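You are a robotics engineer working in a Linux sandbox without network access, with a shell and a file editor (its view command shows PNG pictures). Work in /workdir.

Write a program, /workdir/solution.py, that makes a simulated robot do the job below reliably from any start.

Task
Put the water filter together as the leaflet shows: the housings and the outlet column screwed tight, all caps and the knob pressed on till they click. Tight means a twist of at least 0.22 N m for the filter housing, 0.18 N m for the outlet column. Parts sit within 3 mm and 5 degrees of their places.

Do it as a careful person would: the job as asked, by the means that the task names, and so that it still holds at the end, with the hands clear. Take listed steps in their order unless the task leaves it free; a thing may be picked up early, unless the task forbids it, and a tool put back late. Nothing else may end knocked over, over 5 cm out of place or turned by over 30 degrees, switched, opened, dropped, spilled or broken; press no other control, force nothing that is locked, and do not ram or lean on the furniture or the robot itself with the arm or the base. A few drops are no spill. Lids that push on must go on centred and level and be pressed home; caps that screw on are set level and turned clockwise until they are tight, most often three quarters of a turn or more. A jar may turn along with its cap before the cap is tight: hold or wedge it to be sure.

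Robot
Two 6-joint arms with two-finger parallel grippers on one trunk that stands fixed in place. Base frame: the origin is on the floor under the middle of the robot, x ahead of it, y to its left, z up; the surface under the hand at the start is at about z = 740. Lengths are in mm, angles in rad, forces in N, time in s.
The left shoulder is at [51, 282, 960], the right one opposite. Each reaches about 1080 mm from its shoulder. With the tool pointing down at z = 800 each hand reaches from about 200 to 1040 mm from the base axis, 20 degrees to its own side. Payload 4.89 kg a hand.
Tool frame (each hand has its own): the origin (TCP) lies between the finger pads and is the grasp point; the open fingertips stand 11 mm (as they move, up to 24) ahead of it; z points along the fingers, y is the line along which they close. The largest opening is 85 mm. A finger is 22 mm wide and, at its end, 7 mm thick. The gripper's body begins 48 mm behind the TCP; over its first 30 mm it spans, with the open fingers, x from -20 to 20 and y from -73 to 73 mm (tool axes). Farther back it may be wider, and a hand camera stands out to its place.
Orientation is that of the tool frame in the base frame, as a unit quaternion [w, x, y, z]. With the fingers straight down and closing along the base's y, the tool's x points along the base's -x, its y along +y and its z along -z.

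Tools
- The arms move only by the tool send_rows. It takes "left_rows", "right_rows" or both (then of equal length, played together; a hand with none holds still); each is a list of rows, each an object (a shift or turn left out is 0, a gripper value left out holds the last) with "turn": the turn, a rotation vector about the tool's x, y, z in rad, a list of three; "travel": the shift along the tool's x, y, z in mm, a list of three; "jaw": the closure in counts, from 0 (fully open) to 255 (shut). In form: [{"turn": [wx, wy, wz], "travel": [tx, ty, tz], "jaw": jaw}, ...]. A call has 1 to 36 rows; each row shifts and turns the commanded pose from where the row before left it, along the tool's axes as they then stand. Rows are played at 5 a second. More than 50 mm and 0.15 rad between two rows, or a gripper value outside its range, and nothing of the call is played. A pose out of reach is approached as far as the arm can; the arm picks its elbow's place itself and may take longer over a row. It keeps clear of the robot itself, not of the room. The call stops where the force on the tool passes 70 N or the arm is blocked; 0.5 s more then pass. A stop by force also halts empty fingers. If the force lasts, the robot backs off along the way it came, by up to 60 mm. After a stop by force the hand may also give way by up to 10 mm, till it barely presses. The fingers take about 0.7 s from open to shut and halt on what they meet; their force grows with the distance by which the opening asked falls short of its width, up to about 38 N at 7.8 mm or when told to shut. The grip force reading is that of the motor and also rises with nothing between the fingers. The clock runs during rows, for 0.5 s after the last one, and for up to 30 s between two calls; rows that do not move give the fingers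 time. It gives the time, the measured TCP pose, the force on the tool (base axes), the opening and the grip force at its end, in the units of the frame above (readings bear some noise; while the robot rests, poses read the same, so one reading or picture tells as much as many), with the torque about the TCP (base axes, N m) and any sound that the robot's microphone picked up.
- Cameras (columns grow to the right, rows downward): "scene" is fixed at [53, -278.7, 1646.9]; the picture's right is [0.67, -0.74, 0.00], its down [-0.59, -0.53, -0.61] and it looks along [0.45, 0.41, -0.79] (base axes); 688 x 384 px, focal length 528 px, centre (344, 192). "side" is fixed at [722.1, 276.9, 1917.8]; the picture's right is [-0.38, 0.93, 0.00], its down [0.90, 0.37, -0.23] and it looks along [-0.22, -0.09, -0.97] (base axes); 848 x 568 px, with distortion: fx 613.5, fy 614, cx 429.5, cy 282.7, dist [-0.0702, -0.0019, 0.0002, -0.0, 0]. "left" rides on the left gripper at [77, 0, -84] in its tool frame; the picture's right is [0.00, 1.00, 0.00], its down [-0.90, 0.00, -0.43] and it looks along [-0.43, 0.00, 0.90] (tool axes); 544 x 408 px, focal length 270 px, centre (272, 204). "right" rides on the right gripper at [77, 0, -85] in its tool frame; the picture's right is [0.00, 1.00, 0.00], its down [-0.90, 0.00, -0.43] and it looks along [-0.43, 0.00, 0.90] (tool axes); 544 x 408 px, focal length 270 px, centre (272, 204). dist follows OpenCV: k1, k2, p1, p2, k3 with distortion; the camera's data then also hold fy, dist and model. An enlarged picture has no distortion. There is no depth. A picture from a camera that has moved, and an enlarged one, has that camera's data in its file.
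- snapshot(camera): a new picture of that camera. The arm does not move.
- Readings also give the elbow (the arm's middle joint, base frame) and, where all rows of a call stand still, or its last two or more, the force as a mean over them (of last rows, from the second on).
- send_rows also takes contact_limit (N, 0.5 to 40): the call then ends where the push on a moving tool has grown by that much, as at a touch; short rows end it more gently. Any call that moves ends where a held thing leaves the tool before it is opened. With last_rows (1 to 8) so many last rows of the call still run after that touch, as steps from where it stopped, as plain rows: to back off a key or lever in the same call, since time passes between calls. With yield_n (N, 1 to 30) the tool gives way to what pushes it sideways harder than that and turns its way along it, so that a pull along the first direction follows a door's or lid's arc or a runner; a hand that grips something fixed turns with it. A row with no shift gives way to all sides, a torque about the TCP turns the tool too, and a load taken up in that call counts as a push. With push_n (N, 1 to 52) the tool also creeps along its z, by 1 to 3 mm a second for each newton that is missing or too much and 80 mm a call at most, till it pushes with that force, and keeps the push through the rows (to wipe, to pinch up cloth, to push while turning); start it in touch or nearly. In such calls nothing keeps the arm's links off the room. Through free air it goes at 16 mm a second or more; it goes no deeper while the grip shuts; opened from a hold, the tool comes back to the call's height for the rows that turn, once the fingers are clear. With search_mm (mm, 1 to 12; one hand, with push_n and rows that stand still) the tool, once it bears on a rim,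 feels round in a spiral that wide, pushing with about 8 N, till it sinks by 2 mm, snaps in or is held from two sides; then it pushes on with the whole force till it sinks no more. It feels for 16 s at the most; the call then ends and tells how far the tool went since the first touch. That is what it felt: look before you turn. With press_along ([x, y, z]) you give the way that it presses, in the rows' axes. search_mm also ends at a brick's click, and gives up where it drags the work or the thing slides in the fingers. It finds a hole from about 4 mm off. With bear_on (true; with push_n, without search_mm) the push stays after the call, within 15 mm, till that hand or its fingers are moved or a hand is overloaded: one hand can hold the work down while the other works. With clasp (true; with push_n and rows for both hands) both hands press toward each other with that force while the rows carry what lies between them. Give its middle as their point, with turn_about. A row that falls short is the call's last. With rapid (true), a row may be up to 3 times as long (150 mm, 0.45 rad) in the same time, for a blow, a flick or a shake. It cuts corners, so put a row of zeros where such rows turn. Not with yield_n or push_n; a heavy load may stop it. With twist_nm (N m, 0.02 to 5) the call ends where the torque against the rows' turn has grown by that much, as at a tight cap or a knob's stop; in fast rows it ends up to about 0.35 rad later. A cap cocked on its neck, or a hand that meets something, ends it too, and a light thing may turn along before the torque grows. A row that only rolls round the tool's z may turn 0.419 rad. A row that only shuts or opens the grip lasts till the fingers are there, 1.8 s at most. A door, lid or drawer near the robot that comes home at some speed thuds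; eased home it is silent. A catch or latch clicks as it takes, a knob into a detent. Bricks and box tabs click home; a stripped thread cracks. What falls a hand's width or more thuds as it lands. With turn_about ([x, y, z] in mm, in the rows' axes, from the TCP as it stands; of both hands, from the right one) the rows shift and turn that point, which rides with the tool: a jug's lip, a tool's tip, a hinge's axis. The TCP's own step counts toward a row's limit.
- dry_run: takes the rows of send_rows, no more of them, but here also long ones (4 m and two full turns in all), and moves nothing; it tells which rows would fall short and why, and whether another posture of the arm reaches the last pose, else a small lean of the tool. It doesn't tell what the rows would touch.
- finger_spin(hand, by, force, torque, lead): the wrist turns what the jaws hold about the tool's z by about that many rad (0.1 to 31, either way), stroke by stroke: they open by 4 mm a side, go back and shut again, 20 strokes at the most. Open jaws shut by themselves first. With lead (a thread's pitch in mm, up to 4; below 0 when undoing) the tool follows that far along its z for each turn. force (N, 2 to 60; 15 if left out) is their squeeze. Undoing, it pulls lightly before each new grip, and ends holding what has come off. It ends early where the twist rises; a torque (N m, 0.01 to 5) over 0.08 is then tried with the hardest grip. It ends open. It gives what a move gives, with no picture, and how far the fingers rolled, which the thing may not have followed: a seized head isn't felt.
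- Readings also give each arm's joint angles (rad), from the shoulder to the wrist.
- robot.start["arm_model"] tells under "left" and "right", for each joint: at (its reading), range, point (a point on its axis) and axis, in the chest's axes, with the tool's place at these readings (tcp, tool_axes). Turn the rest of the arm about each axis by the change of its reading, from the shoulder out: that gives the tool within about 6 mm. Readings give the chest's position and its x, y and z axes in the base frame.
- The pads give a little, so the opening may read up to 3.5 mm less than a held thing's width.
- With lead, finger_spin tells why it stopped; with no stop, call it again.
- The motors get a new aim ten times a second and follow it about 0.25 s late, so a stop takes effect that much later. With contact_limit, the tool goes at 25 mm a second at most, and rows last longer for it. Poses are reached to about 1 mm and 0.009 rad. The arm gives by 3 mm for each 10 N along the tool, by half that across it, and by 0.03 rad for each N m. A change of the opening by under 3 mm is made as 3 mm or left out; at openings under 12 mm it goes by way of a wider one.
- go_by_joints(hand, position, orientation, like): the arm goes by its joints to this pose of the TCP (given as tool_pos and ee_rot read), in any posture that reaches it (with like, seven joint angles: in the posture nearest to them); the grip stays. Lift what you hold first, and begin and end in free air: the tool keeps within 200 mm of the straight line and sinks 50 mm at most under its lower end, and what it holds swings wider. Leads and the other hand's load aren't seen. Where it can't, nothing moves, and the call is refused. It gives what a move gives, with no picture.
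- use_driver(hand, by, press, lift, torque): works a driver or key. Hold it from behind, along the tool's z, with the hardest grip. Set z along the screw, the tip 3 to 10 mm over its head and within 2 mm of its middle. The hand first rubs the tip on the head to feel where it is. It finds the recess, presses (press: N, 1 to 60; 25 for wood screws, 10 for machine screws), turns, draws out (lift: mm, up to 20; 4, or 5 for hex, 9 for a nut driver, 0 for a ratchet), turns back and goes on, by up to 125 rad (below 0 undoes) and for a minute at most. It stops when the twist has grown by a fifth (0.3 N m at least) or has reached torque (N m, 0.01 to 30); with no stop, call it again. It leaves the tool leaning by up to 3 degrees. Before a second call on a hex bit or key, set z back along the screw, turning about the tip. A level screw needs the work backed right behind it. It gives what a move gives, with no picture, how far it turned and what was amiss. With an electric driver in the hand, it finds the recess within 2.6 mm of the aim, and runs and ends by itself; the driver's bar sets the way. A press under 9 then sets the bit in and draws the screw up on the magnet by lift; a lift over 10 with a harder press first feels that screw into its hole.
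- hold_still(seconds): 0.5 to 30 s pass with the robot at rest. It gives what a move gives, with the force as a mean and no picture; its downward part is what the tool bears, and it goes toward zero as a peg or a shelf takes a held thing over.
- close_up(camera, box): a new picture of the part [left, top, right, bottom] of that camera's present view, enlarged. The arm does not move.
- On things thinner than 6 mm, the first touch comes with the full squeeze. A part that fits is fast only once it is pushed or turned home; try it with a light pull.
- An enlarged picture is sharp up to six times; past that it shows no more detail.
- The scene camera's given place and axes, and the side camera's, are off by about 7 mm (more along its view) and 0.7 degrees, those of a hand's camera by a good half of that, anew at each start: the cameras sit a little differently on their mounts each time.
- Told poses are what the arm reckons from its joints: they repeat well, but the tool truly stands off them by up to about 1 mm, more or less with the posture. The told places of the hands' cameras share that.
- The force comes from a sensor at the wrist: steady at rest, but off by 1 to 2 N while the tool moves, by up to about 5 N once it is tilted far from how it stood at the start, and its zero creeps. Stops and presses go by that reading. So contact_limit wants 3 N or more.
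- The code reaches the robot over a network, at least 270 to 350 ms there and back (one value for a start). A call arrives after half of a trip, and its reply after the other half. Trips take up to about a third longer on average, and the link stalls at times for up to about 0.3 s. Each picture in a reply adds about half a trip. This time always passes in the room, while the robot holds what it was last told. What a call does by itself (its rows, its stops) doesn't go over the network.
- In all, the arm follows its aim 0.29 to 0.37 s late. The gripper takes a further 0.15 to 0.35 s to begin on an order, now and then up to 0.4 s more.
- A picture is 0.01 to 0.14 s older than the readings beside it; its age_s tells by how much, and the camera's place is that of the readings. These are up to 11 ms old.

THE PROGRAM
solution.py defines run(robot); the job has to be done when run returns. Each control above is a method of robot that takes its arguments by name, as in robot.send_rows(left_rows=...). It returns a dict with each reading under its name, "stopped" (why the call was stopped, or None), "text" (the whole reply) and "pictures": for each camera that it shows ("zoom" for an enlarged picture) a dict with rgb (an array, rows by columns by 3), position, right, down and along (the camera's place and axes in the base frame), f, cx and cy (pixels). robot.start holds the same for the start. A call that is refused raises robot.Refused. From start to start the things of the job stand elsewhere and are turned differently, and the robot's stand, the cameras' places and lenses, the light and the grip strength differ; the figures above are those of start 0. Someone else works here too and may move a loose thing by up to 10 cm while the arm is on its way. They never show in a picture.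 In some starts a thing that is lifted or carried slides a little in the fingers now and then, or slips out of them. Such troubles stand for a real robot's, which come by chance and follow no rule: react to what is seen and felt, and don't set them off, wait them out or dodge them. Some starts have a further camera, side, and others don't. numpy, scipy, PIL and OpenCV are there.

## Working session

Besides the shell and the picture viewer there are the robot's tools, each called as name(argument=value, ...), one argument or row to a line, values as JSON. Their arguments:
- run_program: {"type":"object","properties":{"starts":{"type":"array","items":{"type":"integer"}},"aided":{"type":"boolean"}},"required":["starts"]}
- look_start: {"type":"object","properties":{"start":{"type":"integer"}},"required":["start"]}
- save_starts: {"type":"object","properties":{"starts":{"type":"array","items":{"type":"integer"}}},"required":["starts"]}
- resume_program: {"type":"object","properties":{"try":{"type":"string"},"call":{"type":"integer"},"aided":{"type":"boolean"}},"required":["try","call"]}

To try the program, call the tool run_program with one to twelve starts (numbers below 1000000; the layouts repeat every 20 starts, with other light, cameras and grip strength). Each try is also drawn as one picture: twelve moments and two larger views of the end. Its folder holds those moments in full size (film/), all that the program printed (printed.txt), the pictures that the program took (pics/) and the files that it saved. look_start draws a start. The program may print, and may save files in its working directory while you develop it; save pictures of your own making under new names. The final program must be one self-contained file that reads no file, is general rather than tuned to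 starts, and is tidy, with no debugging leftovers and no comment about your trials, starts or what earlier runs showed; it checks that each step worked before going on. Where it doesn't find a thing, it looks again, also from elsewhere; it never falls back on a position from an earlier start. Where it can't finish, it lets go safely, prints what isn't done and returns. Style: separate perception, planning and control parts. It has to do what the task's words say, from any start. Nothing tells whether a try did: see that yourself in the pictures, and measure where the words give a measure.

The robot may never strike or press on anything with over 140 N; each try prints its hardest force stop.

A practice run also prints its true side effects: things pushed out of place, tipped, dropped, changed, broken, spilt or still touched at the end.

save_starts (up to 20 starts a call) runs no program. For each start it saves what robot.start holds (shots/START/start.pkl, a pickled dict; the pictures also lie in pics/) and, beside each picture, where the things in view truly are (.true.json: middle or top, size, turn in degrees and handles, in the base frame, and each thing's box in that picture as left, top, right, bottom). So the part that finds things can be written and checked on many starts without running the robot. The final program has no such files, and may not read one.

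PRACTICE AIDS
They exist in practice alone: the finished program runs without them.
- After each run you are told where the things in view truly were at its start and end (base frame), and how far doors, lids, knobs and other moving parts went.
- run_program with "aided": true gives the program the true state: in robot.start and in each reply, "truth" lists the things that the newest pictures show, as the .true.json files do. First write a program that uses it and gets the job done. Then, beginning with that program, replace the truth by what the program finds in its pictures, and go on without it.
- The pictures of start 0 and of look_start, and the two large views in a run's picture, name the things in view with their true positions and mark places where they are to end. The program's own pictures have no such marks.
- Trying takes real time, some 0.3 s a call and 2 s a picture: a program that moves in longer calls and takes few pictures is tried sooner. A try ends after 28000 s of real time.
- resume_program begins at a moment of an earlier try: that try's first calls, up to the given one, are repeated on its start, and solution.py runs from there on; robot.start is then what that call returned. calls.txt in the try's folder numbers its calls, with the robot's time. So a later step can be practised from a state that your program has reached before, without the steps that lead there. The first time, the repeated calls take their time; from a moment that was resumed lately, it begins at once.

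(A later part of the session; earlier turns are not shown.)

View /workdir/pics/m.png

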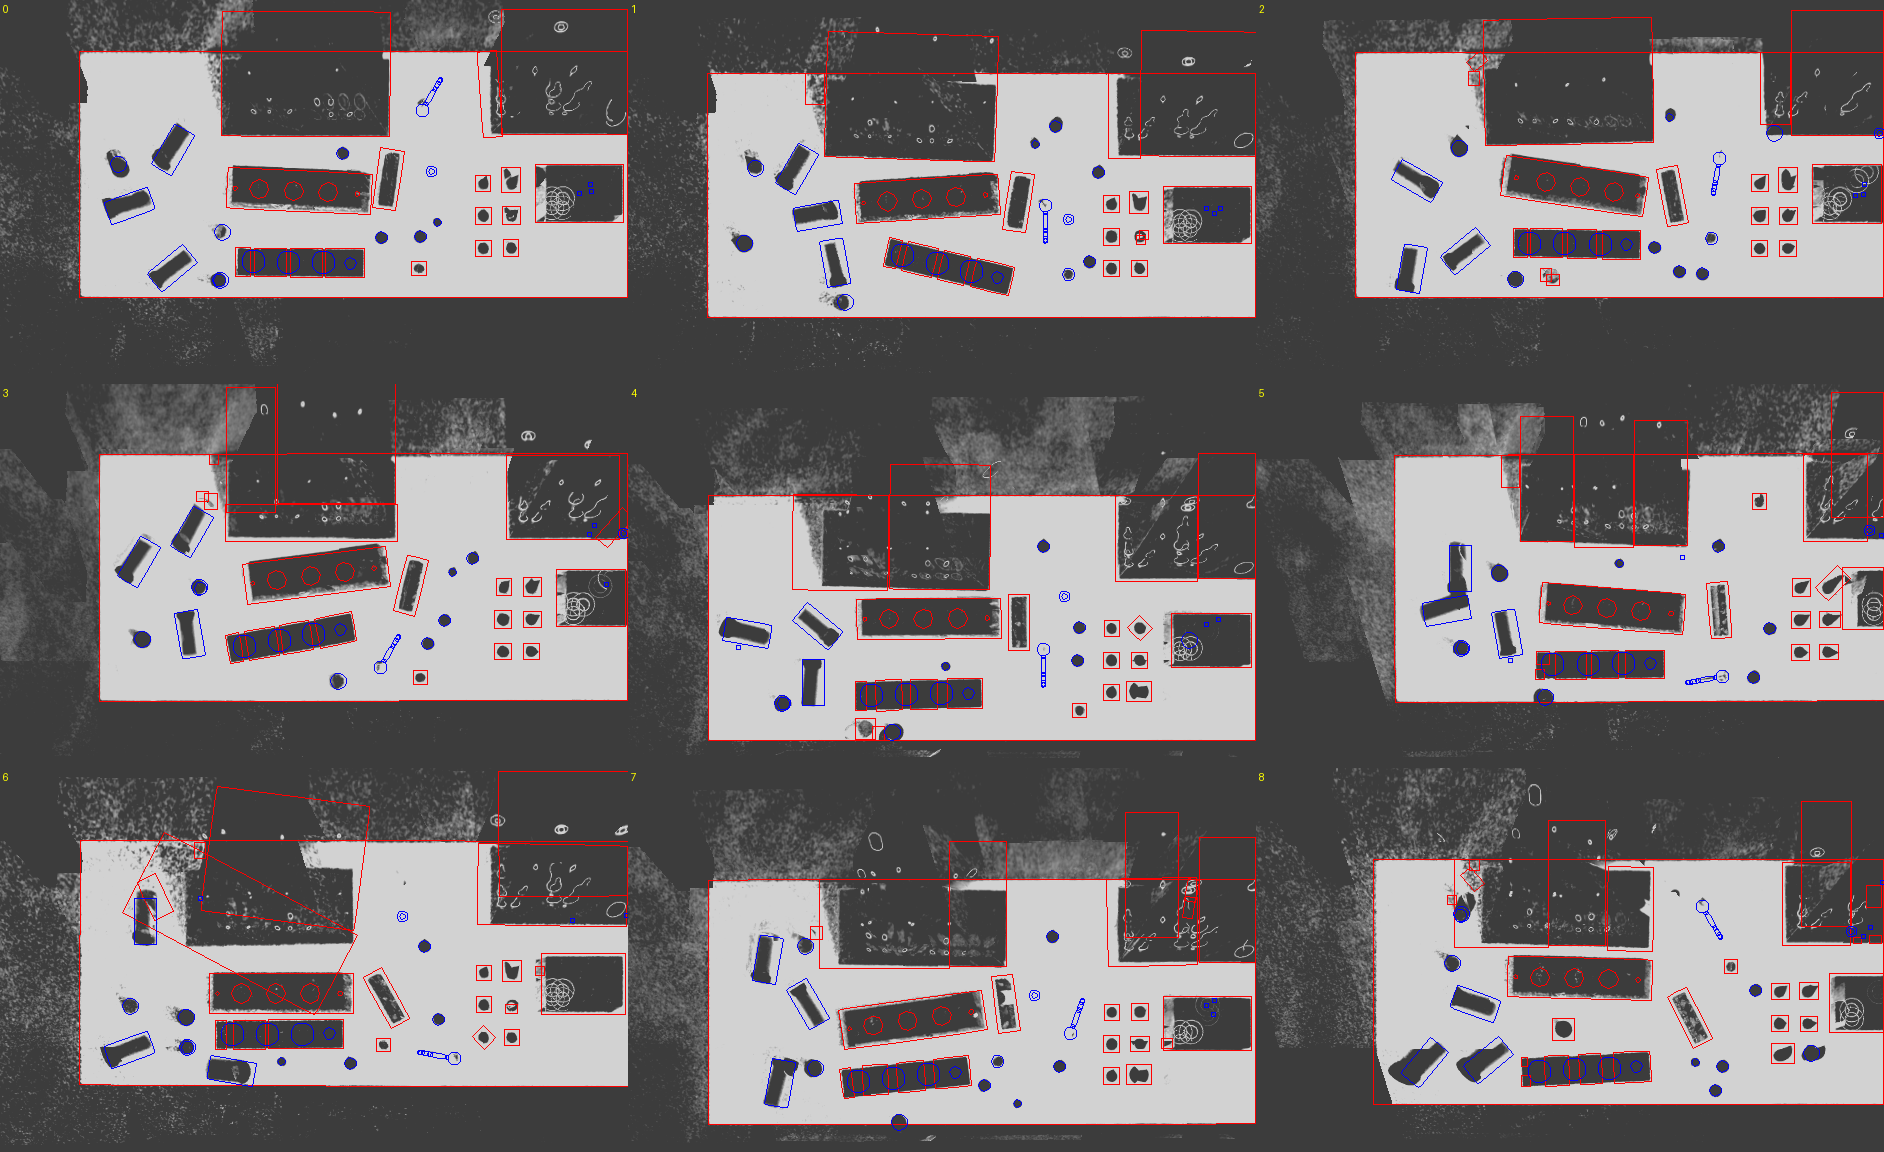

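```bash
cd /workdir; ls -la . src dev runs; wc -l src/*.py dev/*.py
```

```text
.:
total 44
drwxr-xr-x  8 agent agent 4096 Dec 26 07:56 .
drwxr-xr-x 22 root  root  4096 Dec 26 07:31 ..
drwxr-xr-x  2 agent agent 4096 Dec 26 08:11 dev
drwxr-xr-x  2 agent agent 4096 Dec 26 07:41 pics
drwxr-xr-x 17 agent agent 4096 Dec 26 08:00 runs
drwxr-xr-x 22 agent agent 4096 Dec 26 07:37 shots
-rw-r--r--  1 agent agent 3366 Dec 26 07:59 solution.py
drwxr-xr-x  2 agent agent 4096 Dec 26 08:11 src
drwxr-xr-x  3 agent agent 4096 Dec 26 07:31 start0
-rw-r--r--  1 agent agent  553 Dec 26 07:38 truth.py

dev:
total 68
drwxr-xr-x 2 agent agent 4096 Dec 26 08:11 .
drwxr-xr-x 8 agent agent 4096 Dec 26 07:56 ..
-rw-r--r-- 1 agent agent 1892 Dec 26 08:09 c1.py
-rw-r--r-- 1 agent agent 3433 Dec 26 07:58 cal.pkl
-rw-r--r-- 1 agent agent 1911 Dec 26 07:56 cal0.py
-rw-r--r-- 1 agent agent 1987 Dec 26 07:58 cal1.py
-rw-r--r-- 1 agent agent 1232 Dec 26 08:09 k1.py
-rw-r--r-- 1 agent agent  654 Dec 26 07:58 lib.py
-rw-r--r-- 1 agent agent 1608 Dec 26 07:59 m1.py
-rw-r--r-- 1 agent agent 2515 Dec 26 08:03 m2.py
-rw-r--r-- 1 agent agent 2180 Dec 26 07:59 meas.py
-rw-r--r-- 1 agent agent 2180 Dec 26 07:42 mini.py
-rw-r--r-- 1 agent agent  798 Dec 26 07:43 montage.py
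-rw-r--r-- 1 agent agent 1008 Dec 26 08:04 o1.py
-rw-r--r-- 1 agent agent 1598 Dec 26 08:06 o2.py
-rw-r--r-- 1 agent agent 2769 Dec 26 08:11 s1.py
-rw-r--r-- 1 agent agent 1354 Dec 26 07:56 v0.py

runs:
total 68
drwxr-xr-x 17 agent agent 4096 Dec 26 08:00 .
drwxr-xr-x  8 agent agent 4096 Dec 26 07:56 ..
drwxr-xr-x  4 agent agent 4096 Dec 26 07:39 002_start0
drwxr-xr-x  4 agent agent 4096 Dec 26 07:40 003_start0
drwxr-xr-x  4 agent agent 4096 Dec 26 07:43 004_start0
drwxr-xr-x  4 agent agent 4096 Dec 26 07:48 005_start0
drwxr-xr-x  4 agent agent 4096 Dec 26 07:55 006_start0
drwxr-xr-x  4 agent agent 4096 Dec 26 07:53 006_start1
drwxr-xr-x  4 agent agent 4096 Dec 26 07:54 006_start2
drwxr-xr-x  4 agent agent 4096 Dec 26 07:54 006_start3
drwxr-xr-x  4 agent agent 4096 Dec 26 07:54 006_start4
drwxr-xr-x  4 agent agent 4096 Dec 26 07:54 006_start5
drwxr-xr-x  4 agent agent 4096 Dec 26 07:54 006_start6
drwxr-xr-x  4 agent agent 4096 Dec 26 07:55 006_start7
drwxr-xr-x  4 agent agent 4096 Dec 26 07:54 006_start8
drwxr-xr-x  4 agent agent 4096 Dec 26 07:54 006_start9
drwxr-xr-x  4 agent agent 4096 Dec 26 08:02 007_start0

src:
total 60
drwxr-xr-x 2 agent agent  4096 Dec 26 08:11 .
drwxr-xr-x 8 agent agent  4096 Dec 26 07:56 ..
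-rw-r--r-- 1 agent agent  2180 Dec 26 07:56 00_head.py
-rw-r--r-- 1 agent agent  3946 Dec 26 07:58 10_solids.py
-rw-r--r-- 1 agent agent  4061 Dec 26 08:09 12_kit.py
-rw-r--r-- 1 agent agent  1887 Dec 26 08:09 14_hand.py
-rw-r--r-- 1 agent agent  9841 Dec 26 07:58 20_vision.py
-rw-r--r-- 1 agent agent 13116 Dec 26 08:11 24_survey.py
-rw-r--r-- 1 agent agent  4631 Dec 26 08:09 30_arm.py
   90 src/00_head.py
  102 src/10_solids.py
   95 src/12_kit.py
   39 src/14_hand.py
  183 src/20_vision.py
  258 src/24_survey.py
   76 src/30_arm.py
   27 dev/c1.py
   39 dev/cal0.py
   35 dev/cal1.py
   19 dev/k1.py
   12 dev/lib.py
   20 dev/m1.py
   36 dev/m2.py
   31 dev/meas.py
   47 dev/mini.py
   16 dev/montage.py
   15 dev/o1.py
   27 dev/o2.py
   43 dev/s1.py
   26 dev/v0.py
 1236 total
```

```bash
cd /workdir; cat src/00_head.py src/10_solids.py src/12_kit.py src/14_hand.py
```

```text
"""Puts the water filter together as its leaflet shows.

The file has four parts: the kit's geometry, perception, planning and control.
Lengths are in mm and angles in rad, in the robot's base frame unless said otherwise.
"""
import math
from dataclasses import dataclass, field, replace

import cv2
import numpy as np
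from scipy import ndimage
from scipy.optimize import least_squares
from scipy.spatial.transform import Rotation

TABLE_Z = 740.0
UP = np.array([0.0, 0.0, 1.0])
DOWN = np.diag([-1.0, 1.0, -1.0])
HANDS = ("left", "right")


def unit(v):
    v = np.asarray(v, float)
    return v / np.linalg.norm(v, axis=-1, keepdims=True)


def turn(vector):
    return Rotation.from_rotvec(vector).as_matrix()


def turn_of(matrix):
    return Rotation.from_matrix(matrix).as_rotvec()


def heading(yaw):
    return np.array([math.cos(yaw), math.sin(yaw), 0.0])


def yaw_of(v):
    return math.atan2(v[1], v[0])


def wrap(angle):
    return (angle + math.pi) % (2 * math.pi) - math.pi


def at_height(p, z):
    return np.array([p[0], p[1], z], float)


def flat_distance(a, b):
    return math.hypot(a[0] - b[0], a[1] - b[1])


def turn_onto(a, b):
    """The least rotation that takes direction a to direction b."""
    axis = np.cross(a, b)
    sine = np.linalg.norm(axis)
    if sine < 1e-9:
        other = UP if abs(a[2]) < 0.9 else heading(0)
        return np.eye(3) if a @ b > 0 else turn(math.pi * unit(np.cross(a, other)))
    return turn(axis / sine * math.atan2(sine, a @ b))


@dataclass
class Pose:
    p: np.ndarray
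    R: np.ndarray = field(default_factory=lambda: np.eye(3))

    def __matmul__(self, other):
        return Pose(self.p + self.R @ other.p, self.R @ other.R)

    def inverse(self):
        return Pose(-self.R.T @ self.p, self.R.T)

    def to_world(self, points):
        return np.asarray(points, float) @ self.R.T + self.p

    def to_local(self, points):
        return (np.asarray(points, float) - self.p) @ self.R

    def shifted(self, by):
        return Pose(self.p + by, self.R)

    @property
    def axis(self):
        return self.R[:, 2]

    @property
    def lean(self):
        return math.acos(np.clip(self.R[2, 2], -1, 1))


# ======================================================================================
# Geometry: solids, the kit and the hand
# ======================================================================================

@dataclass
class Round:
    """A turned piece about its own z. Outline points are (radius, height), from the foot up."""
    outline: tuple
    bore: float = 0.0
    rims: tuple = ()
    at: Pose = field(default_factory=lambda: Pose(np.zeros(3)))
    sides: bool = True

    @property
    def radius(self):
        return max(r for r, _ in self.outline)

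    @property
    def span(self):
        return self.outline[0][1], self.outline[-1][1]

    @property
    def sphere(self):
        low, high = self.span
        return UP * (low + high) / 2, math.hypot(self.radius, (high - low) / 2)

    def distance(self, q):
        radii, heights = zip(*self.outline)
        r = np.hypot(q[..., 0], q[..., 1])
        across = r - np.interp(q[..., 2], heights, radii)
        if self.bore:
            across = np.maximum(across, self.bore - r)
        along = np.maximum(heights[0] - q[..., 2], q[..., 2] - heights[-1])
        outside = np.hypot(np.maximum(across, 0), np.maximum(along, 0))
        return outside + np.minimum(np.maximum(across, along), 0)

    def edges(self, eye, step):
        """Points and tangents of the rims and of the side outlines as seen from eye."""
        points, tangents = [np.zeros((0, 3))], [np.zeros((0, 3))]
        for r, h in self.rims:
            a = np.linspace(0, 2 * math.pi, max(10, int(2 * math.pi * r / step)), endpoint=False)
            points.append(np.stack([r * np.cos(a), r * np.sin(a), np.full_like(a, h)], 1))
            tangents.append(np.stack([-np.sin(a), np.cos(a), 0 * a], 1))
        away = math.hypot(eye[0], eye[1])
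        for (r0, h0), (r1, h1) in zip(self.outline, self.outline[1:]):
            if not self.sides or r0 != r1 or away < 1.3 * r0 or h1 - h0 < 3:
                continue
            sight = math.hypot(away, eye[2] - (h0 + h1) / 2)
            heights = np.linspace(h0 + 0.5, h1 - 0.5, max(2, int((h1 - h0) * away / sight / step)))
            for side in (-1, 1):
                foot = r0 * heading(yaw_of(eye) + side * math.acos(r0 / away))
                points.append(foot + heights[:, None] * UP)
                tangents.append(np.tile(UP, (len(heights), 1)))
        return np.concatenate(points), np.concatenate(tangents)


@dataclass
class Block:
    """A box about its own origin."""
    half: np.ndarray
    at: Pose

    @property
    def sphere(self):
        return np.zeros(3), float(np.linalg.norm(self.half))

    def distance(self, q):
        out = np.abs(q) - self.half
        return np.linalg.norm(np.maximum(out, 0), axis=-1) + np.minimum(out.max(-1), 0)

    def edges(self, eye, step):
        return np.zeros((0, 3)), np.zeros((0, 3))


def block(xs, ys, zs):
    bounds = np.array([sorted(xs), sorted(ys), sorted(zs)], float)
    return Block((bounds[:, 1] - bounds[:, 0]) / 2, Pose(bounds.mean(1)))


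def rod(start, end, radius, sides=True):
    along = np.array(end, float) - start
    outline = ((radius, 0.0), (radius, float(np.linalg.norm(along))))
    return Round(outline, at=Pose(np.array(start, float), turn_onto(UP, unit(along))), sides=sides)


def placed(pieces, pose):
    return [replace(piece, at=pose @ piece.at) for piece in pieces]


def distance_to(pieces, points, limit=60.0):
    """Signed distance of points from the nearest piece, cut off at limit."""
    flat = points.reshape(-1, 3)
    nearest = np.full(len(flat), float(limit))
    for piece in pieces:
        centre, radius = piece.sphere
        offset = flat - piece.at.to_world(centre)
        near = np.einsum("ij,ij->i", offset, offset) < (radius + limit) ** 2
        if near.any():
            nearest[near] = np.minimum(nearest[near], piece.distance(piece.at.to_local(flat[near])))
    return nearest.reshape(points.shape[:-1])


def chamfered(radius, foot, top, chamfer, bore=0.0, rims=(), at=(0.0, 0.0, 0.0)):
    outline = ((radius, foot), (radius, top - chamfer), (radius - chamfer, top))
    return Round(outline, bore, outline + tuple(rims), Pose(np.array(at, float)))


def ring(radius, bore, height):
    outline = ((radius, 0.0), (radius, height))
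    return Round(outline, bore, outline + ((bore, 0.0), (bore, height)))


def spout_model():
    path = [(16, 0, 10), (22, 0, 11.5), (57.5, 0, 33.5), (67, 0, 34.5), (81, 0, 30), (87, 0, 19), (88, 0, 12)]
    arm = [rod(a, b, 5.0, sides=math.dist(a, b) > 12) for a, b in zip(path, path[1:])]
    return [ring(16.0, 7.5, 20.0)] + arm + [rod((88, 0, 12), (88, 0, 0), 6.0, sides=False)]


@dataclass(eq=False)
class Kind:
    """A kind of part, upright with its foot at the origin.

    patch is the stretch (radius, low, high) that shows in its colour, band the stretch that the
    fingers may take, tips how far over the foot the fingertips end when it is taken from above,
    rest how far over the table its foot stands in the kit.
    """
    name: str
    count: int
    model: list
    colour: str
    patch: tuple
    band: tuple
    tips: float
    rest: float = 0.0

    @property
    def width(self):
        return 2 * self.band[0]

    @property
    def radius(self):
        return self.model[0].radius

    @property
    def height(self):
        return max(piece.span[1] for piece in self.model if not piece.at.p.any())


def cartridge(name, colour):
    body = chamfered(20.0, 0.0, 72.0, 1.0, 6.6, ((8.0, 72.0), (6.6, 70.6)))
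    return Kind(name, 1, [body], colour, (20.0, 0.0, 72.0), (20.0, 1.0, 71.0), 46.0)


INLET_CAP = Kind("inlet cap", 1, [chamfered(10.0, 0.0, 18.0, 2.0)], "green",
                 (10.0, 0.0, 18.0), (10.0, 0.0, 16.0), 3.0)
SEAL = Kind("seal", 3, [ring(28.6, 24.2, 5.0)], "black", (28.6, 0.0, 5.0), (28.6, 0.0, 5.0), 0.8, 16.0)
RISER = Kind("riser pipe", 3, [chamfered(6.0, 0.0, 100.0, 1.0, 3.9, ((3.9, 100.0), (6.0, 90.0), (6.0, 97.0)))],
             "blue", (6.0, 90.0, 97.0), (6.0, 1.0, 99.0), 74.0, 8.0)
CARTRIDGES = (cartridge("sediment cartridge", "white"), cartridge("carbon cartridge", "black"),
              cartridge("resin cartridge", "yellow"))
RETAINER = Kind("retainer cap", 3, [chamfered(14.5, 0.0, 16.5, 1.5)], "blue",
                (14.5, 0.0, 16.5), (14.5, 0.0, 15.0), 3.0)
HOUSING = Kind("housing", 3, [Round(((28.6, 0.0), (28.6, 18.0), (27.5, 18.01), (27.5, 111.0), (24.5, 114.0)),
                                    rims=((28.6, 0.0), (28.6, 18.0), (27.5, 111.0), (24.5, 114.0)))],
               "blue", (28.6, 0.0, 18.0), (27.5, 20.0, 111.0), 88.0)
WASHER = Kind("outlet washer", 1, [ring(14.0, 6.4, 5.0)], "red", (14.0, 0.0, 5.0), (14.0, 0.0, 5.0), 0.8, 16.0)
COLUMN = Kind("outlet column", 1, [chamfered(13.0, 0.0, 115.0, 0.6), chamfered(6.9, 115.0, 146.0, 1.0)],
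              "yellow", (6.9, 115.0, 146.0), (13.0, 1.0, 114.0), 93.0)
SPOUT = Kind("spout", 1, spout_model(), "chrome", (16.0, 0.0, 20.0), (16.0, 0.0, 20.0), 3.0)
KNOB = Kind("knob", 1, [chamfered(15.0, 0.0, 20.0, 3.0)], "black", (15.0, 0.0, 20.0), (15.0, 0.0, 17.0), 3.0)
KINDS = (INLET_CAP, SEAL, RISER, *CARTRIDGES, RETAINER, HOUSING, WASHER, COLUMN, SPOUT, KNOB)

# The base's own frame: the origin is on the table under its middle, x runs from IN to OUT.
DECK = 31.0
INLET_X, BOSS_X, OUTLET_X = -160.0, (-100.0, -14.0, 72.0), 146.0
SLAB = block((-180, 180), (-50, 50), (0, DECK))
BOSSES = [chamfered(23.9, DECK, 48.0, 1.2, 6.15, ((7.35, 48.0), (6.15, 46.8)), (x, 0, 0)) for x in BOSS_X]
STUDS = [chamfered(4.9, DECK, 43.0, 1.0, at=(INLET_X, 0, 0)), chamfered(5.8, DECK, 49.0, 1.1, at=(OUTLET_X, 0, 0))]
BASE_MODEL = BOSSES + STUDS


@dataclass(eq=False)
class Part:
    """A part at its last known pose; score tells how much it looked like its kind."""
    kind: Kind
    pose: Pose
    score: float = 1.0

    @property
    def pieces(self):
        return placed(self.kind.model, self.pose)

    @property
    def middle(self):
        return self.pose.to_world(UP * self.kind.height / 2)


FULL_OPENING = 85.0
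CAMERA = Pose(np.array([77.0, 0.0, -84.5]), np.array([[0.0, -0.902, -0.432], [1.0, 0.0, 0.0], [0.0, -0.432, 0.902]]))


def tip_reach(opening):
    """How far the fingertips stand ahead of the TCP."""
    return float(np.interp(opening, (0, 15, 32, 45, 58, 72, 85), (24.1, 24.3, 23.2, 21.7, 19.5, 15.8, 11.0)))


def hand_model(opening):
    """The gripper in its tool frame: four blocks for the fingers, then links, body and camera."""
    half, tip = opening / 2, tip_reach(opening)
    pieces = [block((-11, 11), (side * half, side * (half + thick)), (tip - back, tip - front))
              for side in (-1, 1) for thick, back, front in ((7.5, 8, 0), (13, 38, 6))]
    pieces += [block((-14, 14), (side * max(half - 6, 0), side * (half + 34)), (tip - 58, tip - 36)) for side in (-1, 1)]
    knuckles = 64 + 0.13 * opening
    pieces += [block((-20, 20), (-knuckles, knuckles), (-90, min(tip - 58, -44))),
               block((-54, 38), (-38, 38), (-150, -85)),
               block((38, 98), (-18, 18), (-125, -80))]
    return pieces


def skin(pieces, spacing=11.0):
    """Points on the surfaces of the pieces."""
    points = []
    for piece in pieces:
        if isinstance(piece, Block):
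            axes = [np.linspace(-h, h, max(2, math.ceil(2 * h / spacing) + 1)) for h in piece.half]
            grid = np.stack(np.meshgrid(*axes), -1).reshape(-1, 3)
            local = grid[(np.abs(grid) >= piece.half - 1e-6).any(1)]
        else:
            low, high = piece.span
            a = np.linspace(0, 2 * math.pi, max(8, int(2 * math.pi * piece.radius / spacing)), endpoint=False)
            heights = np.linspace(low, high, max(2, math.ceil((high - low) / spacing) + 1))
            local = np.array([piece.radius * heading(b) + UP * h for h in heights for b in a])
        points.append(piece.at.to_world(local))
    return np.concatenate(points)
```

```bash
cd /workdir; cat src/20_vision.py
```

```text
# ======================================================================================
# Perception: pictures, and fitting the kit's solids to their edges
# ======================================================================================

def sample(image, uv, border=cv2.BORDER_REPLICATE):
    """Bilinear values of an image at pixel positions of any shape."""
    flat = uv.reshape(-1, 2).astype(np.float32)
    count = len(flat)
    grid = np.resize(flat, (max(1, -(-count // 1024)), 1024, 2))
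    values = cv2.remap(image, grid[..., 0], grid[..., 1], cv2.INTER_LINEAR, borderMode=border)
    return values.reshape((-1,) + image.shape[2:])[:count].reshape(uv.shape[:-1] + image.shape[2:])


class View:
    """A hand camera's picture. told is the camera's reported pose, pose the corrected one."""

    def __init__(self, picture, hand, tool, correction, hand_pieces=()):
        axes = np.array([picture["right"], picture["down"], picture["along"]], float).T
        self.told = Pose(np.array(picture["position"], float), Rotation.from_matrix(axes).as_matrix())
        self.pose = self.told @ correction
        self.hand, self.tool, self.hand_pieces = hand, tool, list(hand_pieces)
        self.rgb = np.asarray(picture["rgb"])
        self.f = float(picture["f"])
        self.centre = np.array([picture["cx"], picture["cy"]], float) - 0.5
        self.size = np.array(self.rgb.shape[1::-1])
        self._gradients = {}

    def project(self, points, pose=None):
        q = (pose or self.pose).to_local(points)
        return self.centre + self.f * q[..., :2] / np.maximum(q[..., 2:], 1.0)

    def contains(self, uv, margin=3):
        return ((uv >= margin) & (uv <= self.size - 1 - margin)).all(-1)

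    def rays(self, uv):
        q = (np.asarray(uv, float) - self.centre) / self.f
        return unit(np.concatenate([q, np.ones_like(q[..., :1])], -1) @ self.pose.R.T)

    def on_level(self, uv, z):
        rays = self.rays(uv)
        return self.pose.p + rays * (z - self.pose.p[2]) / np.minimum(rays[..., 2:], -1e-3)

    def pixel_size(self, point):
        return max(self.pose.to_local(point)[2], 20.0) / self.f

    def gradients(self, blur):
        """Colour gradients (rows, columns, 3) along u and v, in units of their noise."""
        if blur not in self._gradients:
            smooth = cv2.GaussianBlur(np.sqrt(self.rgb.astype(np.float32) + 6), (0, 0), blur)
            gu, gv = cv2.Sobel(smooth, -1, 1, 0, ksize=1), cv2.Sobel(smooth, -1, 0, 1, ksize=1)
            noise = np.median(np.linalg.norm(gu[::3, ::3], axis=2)) + 0.03 / blur
            self._gradients[blur] = gu / noise, gv / noise
        return self._gradients[blur]

    def hidden(self, points, pieces, margin):
        """Which points are out of sight behind the pieces."""
        toward = self.pose.p - points
        length = np.linalg.norm(toward, axis=1, keepdims=True)
        steps = np.r_[np.arange(1.0, 9.0, 1.0), np.arange(10.0, length.max(initial=12.0) - 15, 2.5)]
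        steps = steps[steps > 4 * margin]
        ray = points[:, None] + np.minimum(steps[None, :], length - 15)[..., None] * (toward / length)[:, None]
        return (distance_to(pieces, ray, limit=margin + 1) < margin).any(1)

    def outline(self, pieces, others=(), step_px=5.0, blockers=True):
        """The visible edge points of the pieces, and their tangents."""
        points, tangents = [], []
        for piece in pieces:
            step = step_px * self.pixel_size(piece.at.to_world(piece.sphere[0]))
            p, t = piece.edges(piece.at.to_local(self.pose.p), step)
            points.append(piece.at.to_world(p))
            tangents.append(t @ piece.at.R.T)
        points, tangents = np.concatenate(points), np.concatenate(tangents)
        keep = self.contains(self.project(points))
        keep[keep] = ~self.hidden(points[keep], pieces, -0.1)
        if blockers:
            keep[keep] = ~self.hidden(points[keep], list(others) + self.hand_pieces, 0.3)
        return points[keep], tangents[keep]

    def normals(self, points, tangents):
        uv = self.project(points)
        along = unit(self.project(points + 0.1 * tangents) - uv + 1e-9)
        return uv, np.stack([along[:, 1], -along[:, 0]], 1)

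    def edge_strength(self, uv, normals, blur, smear=(0.0,)):
        """How strongly the colour changes along the normals and not across them."""
        gu, gv = self.gradients(blur)
        nu, nv = normals[..., :1], normals[..., 1:]
        tangents = np.concatenate([-nv, nu], -1)
        du = sum(sample(gu, uv + s * tangents) for s in smear) / len(smear)
        dv = sum(sample(gv, uv + s * tangents) for s in smear) / len(smear)
        along = np.linalg.norm(du * nu + dv * nv, axis=-1)
        across = np.linalg.norm(dv * nu - du * nv, axis=-1)
        return np.maximum(along - across, 0) * self.contains(uv, 1)

    def best_shift(self, points, tangents, reach_px):
        """The shift in the picture that lays the edge points best on edges, and its score."""
        stride = max(1, len(points) // 150)
        uv, normals = self.normals(points[::stride], tangents[::stride])
        shift, score = np.zeros(2), 0.0
        spacing = max(1.0, round(reach_px / 14))
        for reach, step in ((reach_px, spacing), (1.5 * spacing, max(0.5, spacing / 3))):
            line = step * np.arange(-math.ceil(reach / step), math.ceil(reach / step) + 1)
            shifts = shift + np.stack(np.meshgrid(line, line), -1).reshape(-1, 2)
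            strength = self.edge_strength(uv + shifts[:, None], normals[None], max(1.2, round(0.7 * step, 1)))
            scores = (strength / (strength + 8)).mean(1)
            shift, score = shifts[scores.argmax()], scores.max()
        return shift, score

    def match_edges(self, points, tangents, window):
        """For each point the nearest clear edge along its normal: pixel, normal and weight."""
        uv, normals = self.normals(points, tangents)
        offsets = np.arange(-window - 0.5, window + 0.51, 0.5)
        lines = uv[:, None] + offsets[None, :, None] * normals[:, None]
        strength = self.edge_strength(lines, normals[:, None], 1.2, (-2.0, 0.0, 2.0))
        before, here, after = strength[:, :-2], strength[:, 1:-1], strength[:, 2:]
        peaks = here * (here >= before) * (here > after) * np.exp(-0.5 * (offsets[1:-1] / window) ** 2)
        rows, best = np.arange(len(uv)), peaks.argmax(1)
        a, b, c = before[rows, best], here[rows, best], after[rows, best]
        found = offsets[1:-1][best] + 0.25 * np.clip((c - a) / np.maximum(2 * b - a - c, 1e-6), -1, 1)
        weight = np.clip((b - 1.5) / 5, 0, 1) * (peaks[rows, best] > 0)
        return uv + found[:, None] * normals, normals, weight


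@dataclass
class Fit:
    pose: Pose
    support: float
    count: int


def solve_motion(pose, guess, sigma, frame, sightings, noise):
    """The pose that brings matched edge points onto their edges, given how far it may differ from guess."""
    normal_matrix, gradient = np.diag(1 / sigma ** 2), np.zeros(6)
    gradient -= np.r_[frame.T @ (pose.p - guess.p), frame.T @ turn_of(pose.R @ guess.R.T)] / sigma ** 2
    for view, points, (edges, normals, weight) in sightings:
        uv = view.project(points)
        error = np.einsum("ij,ij->i", edges - uv, normals)
        moves = [np.tile(axis, (len(points), 1)) for axis in frame.T]
        moves += [np.cross(axis, points - pose.p) for axis in frame.T]
        slope = np.stack([np.einsum("ij,ij->i", view.project(points + 1e-3 * m) - uv, normals) / 1e-3
                          for m in moves], 1)
        weight = weight / (1 + (error / noise) ** 2) / 0.5 ** 2 * min(1.0, 60 / max(len(points), 1))
        normal_matrix += slope.T @ (slope * weight[:, None])
        gradient += slope.T @ (error * weight)
    step = np.linalg.solve(normal_matrix, gradient)
    return Pose(pose.p + frame @ step[:3], turn(frame @ step[3:]) @ pose.R)


def fit_solid(views, model, guesses, sigma, reach, others=(), frame=np.eye(3)):
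    """Fit a rigid model to the edges in the views.

    The best of the guesses, shifted by up to reach mm in the first view, is refined; sigma holds
    how freely it moves along and about the axes of frame.
    """
    sigma = np.maximum(np.array(sigma, float), 1e-5)
    first, best = views[0], None
    for guess in guesses:
        points, tangents = first.outline(placed(model, guess), others)
        if len(points) >= 8:
            shift, score = first.best_shift(points, tangents, reach / first.pixel_size(points.mean(0)))
            if best is None or score > best[0]:
                best = score, guess, points, shift
    if best is None:
        return Fit(guesses[0], 0.0, 0)
    _, guess, points, shift = best
    pose, target = guess, np.tile(first.project(points) + shift, (2, 1))
    local = np.tile(guess.to_local(points), (2, 1))
    directions = np.repeat(np.eye(2), len(points), 0)
    for _ in range(2):
        sighting = first, pose.to_world(local), (target, directions, np.full(len(local), 0.05))
        pose = solve_motion(pose, guess, sigma, frame, [sighting], 1e4)
    for window, rounds in ((4.0, 2), (2.5, 3), (1.5, 3)):
        outlines = [view.outline(placed(model, pose), others) for view in views]
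        outlines = [(view, pose.to_local(p), t @ pose.R) for view, (p, t) in zip(views, outlines) if len(p)]
        for _ in range(rounds):
            sightings = [(view, pose.to_world(p), view.match_edges(pose.to_world(p), t @ pose.R.T, window))
                         for view, p, t in outlines]
            pose = solve_motion(pose, guess, sigma, frame, sightings, window / 2)
    weights = [view.match_edges(pose.to_world(p), t @ pose.R.T, 1.5)[2] for view, p, t in outlines]
    weights = np.concatenate(weights + [np.zeros(0)])
    return Fit(pose, float(weights.mean()) if len(weights) else 0.0, len(weights))
```

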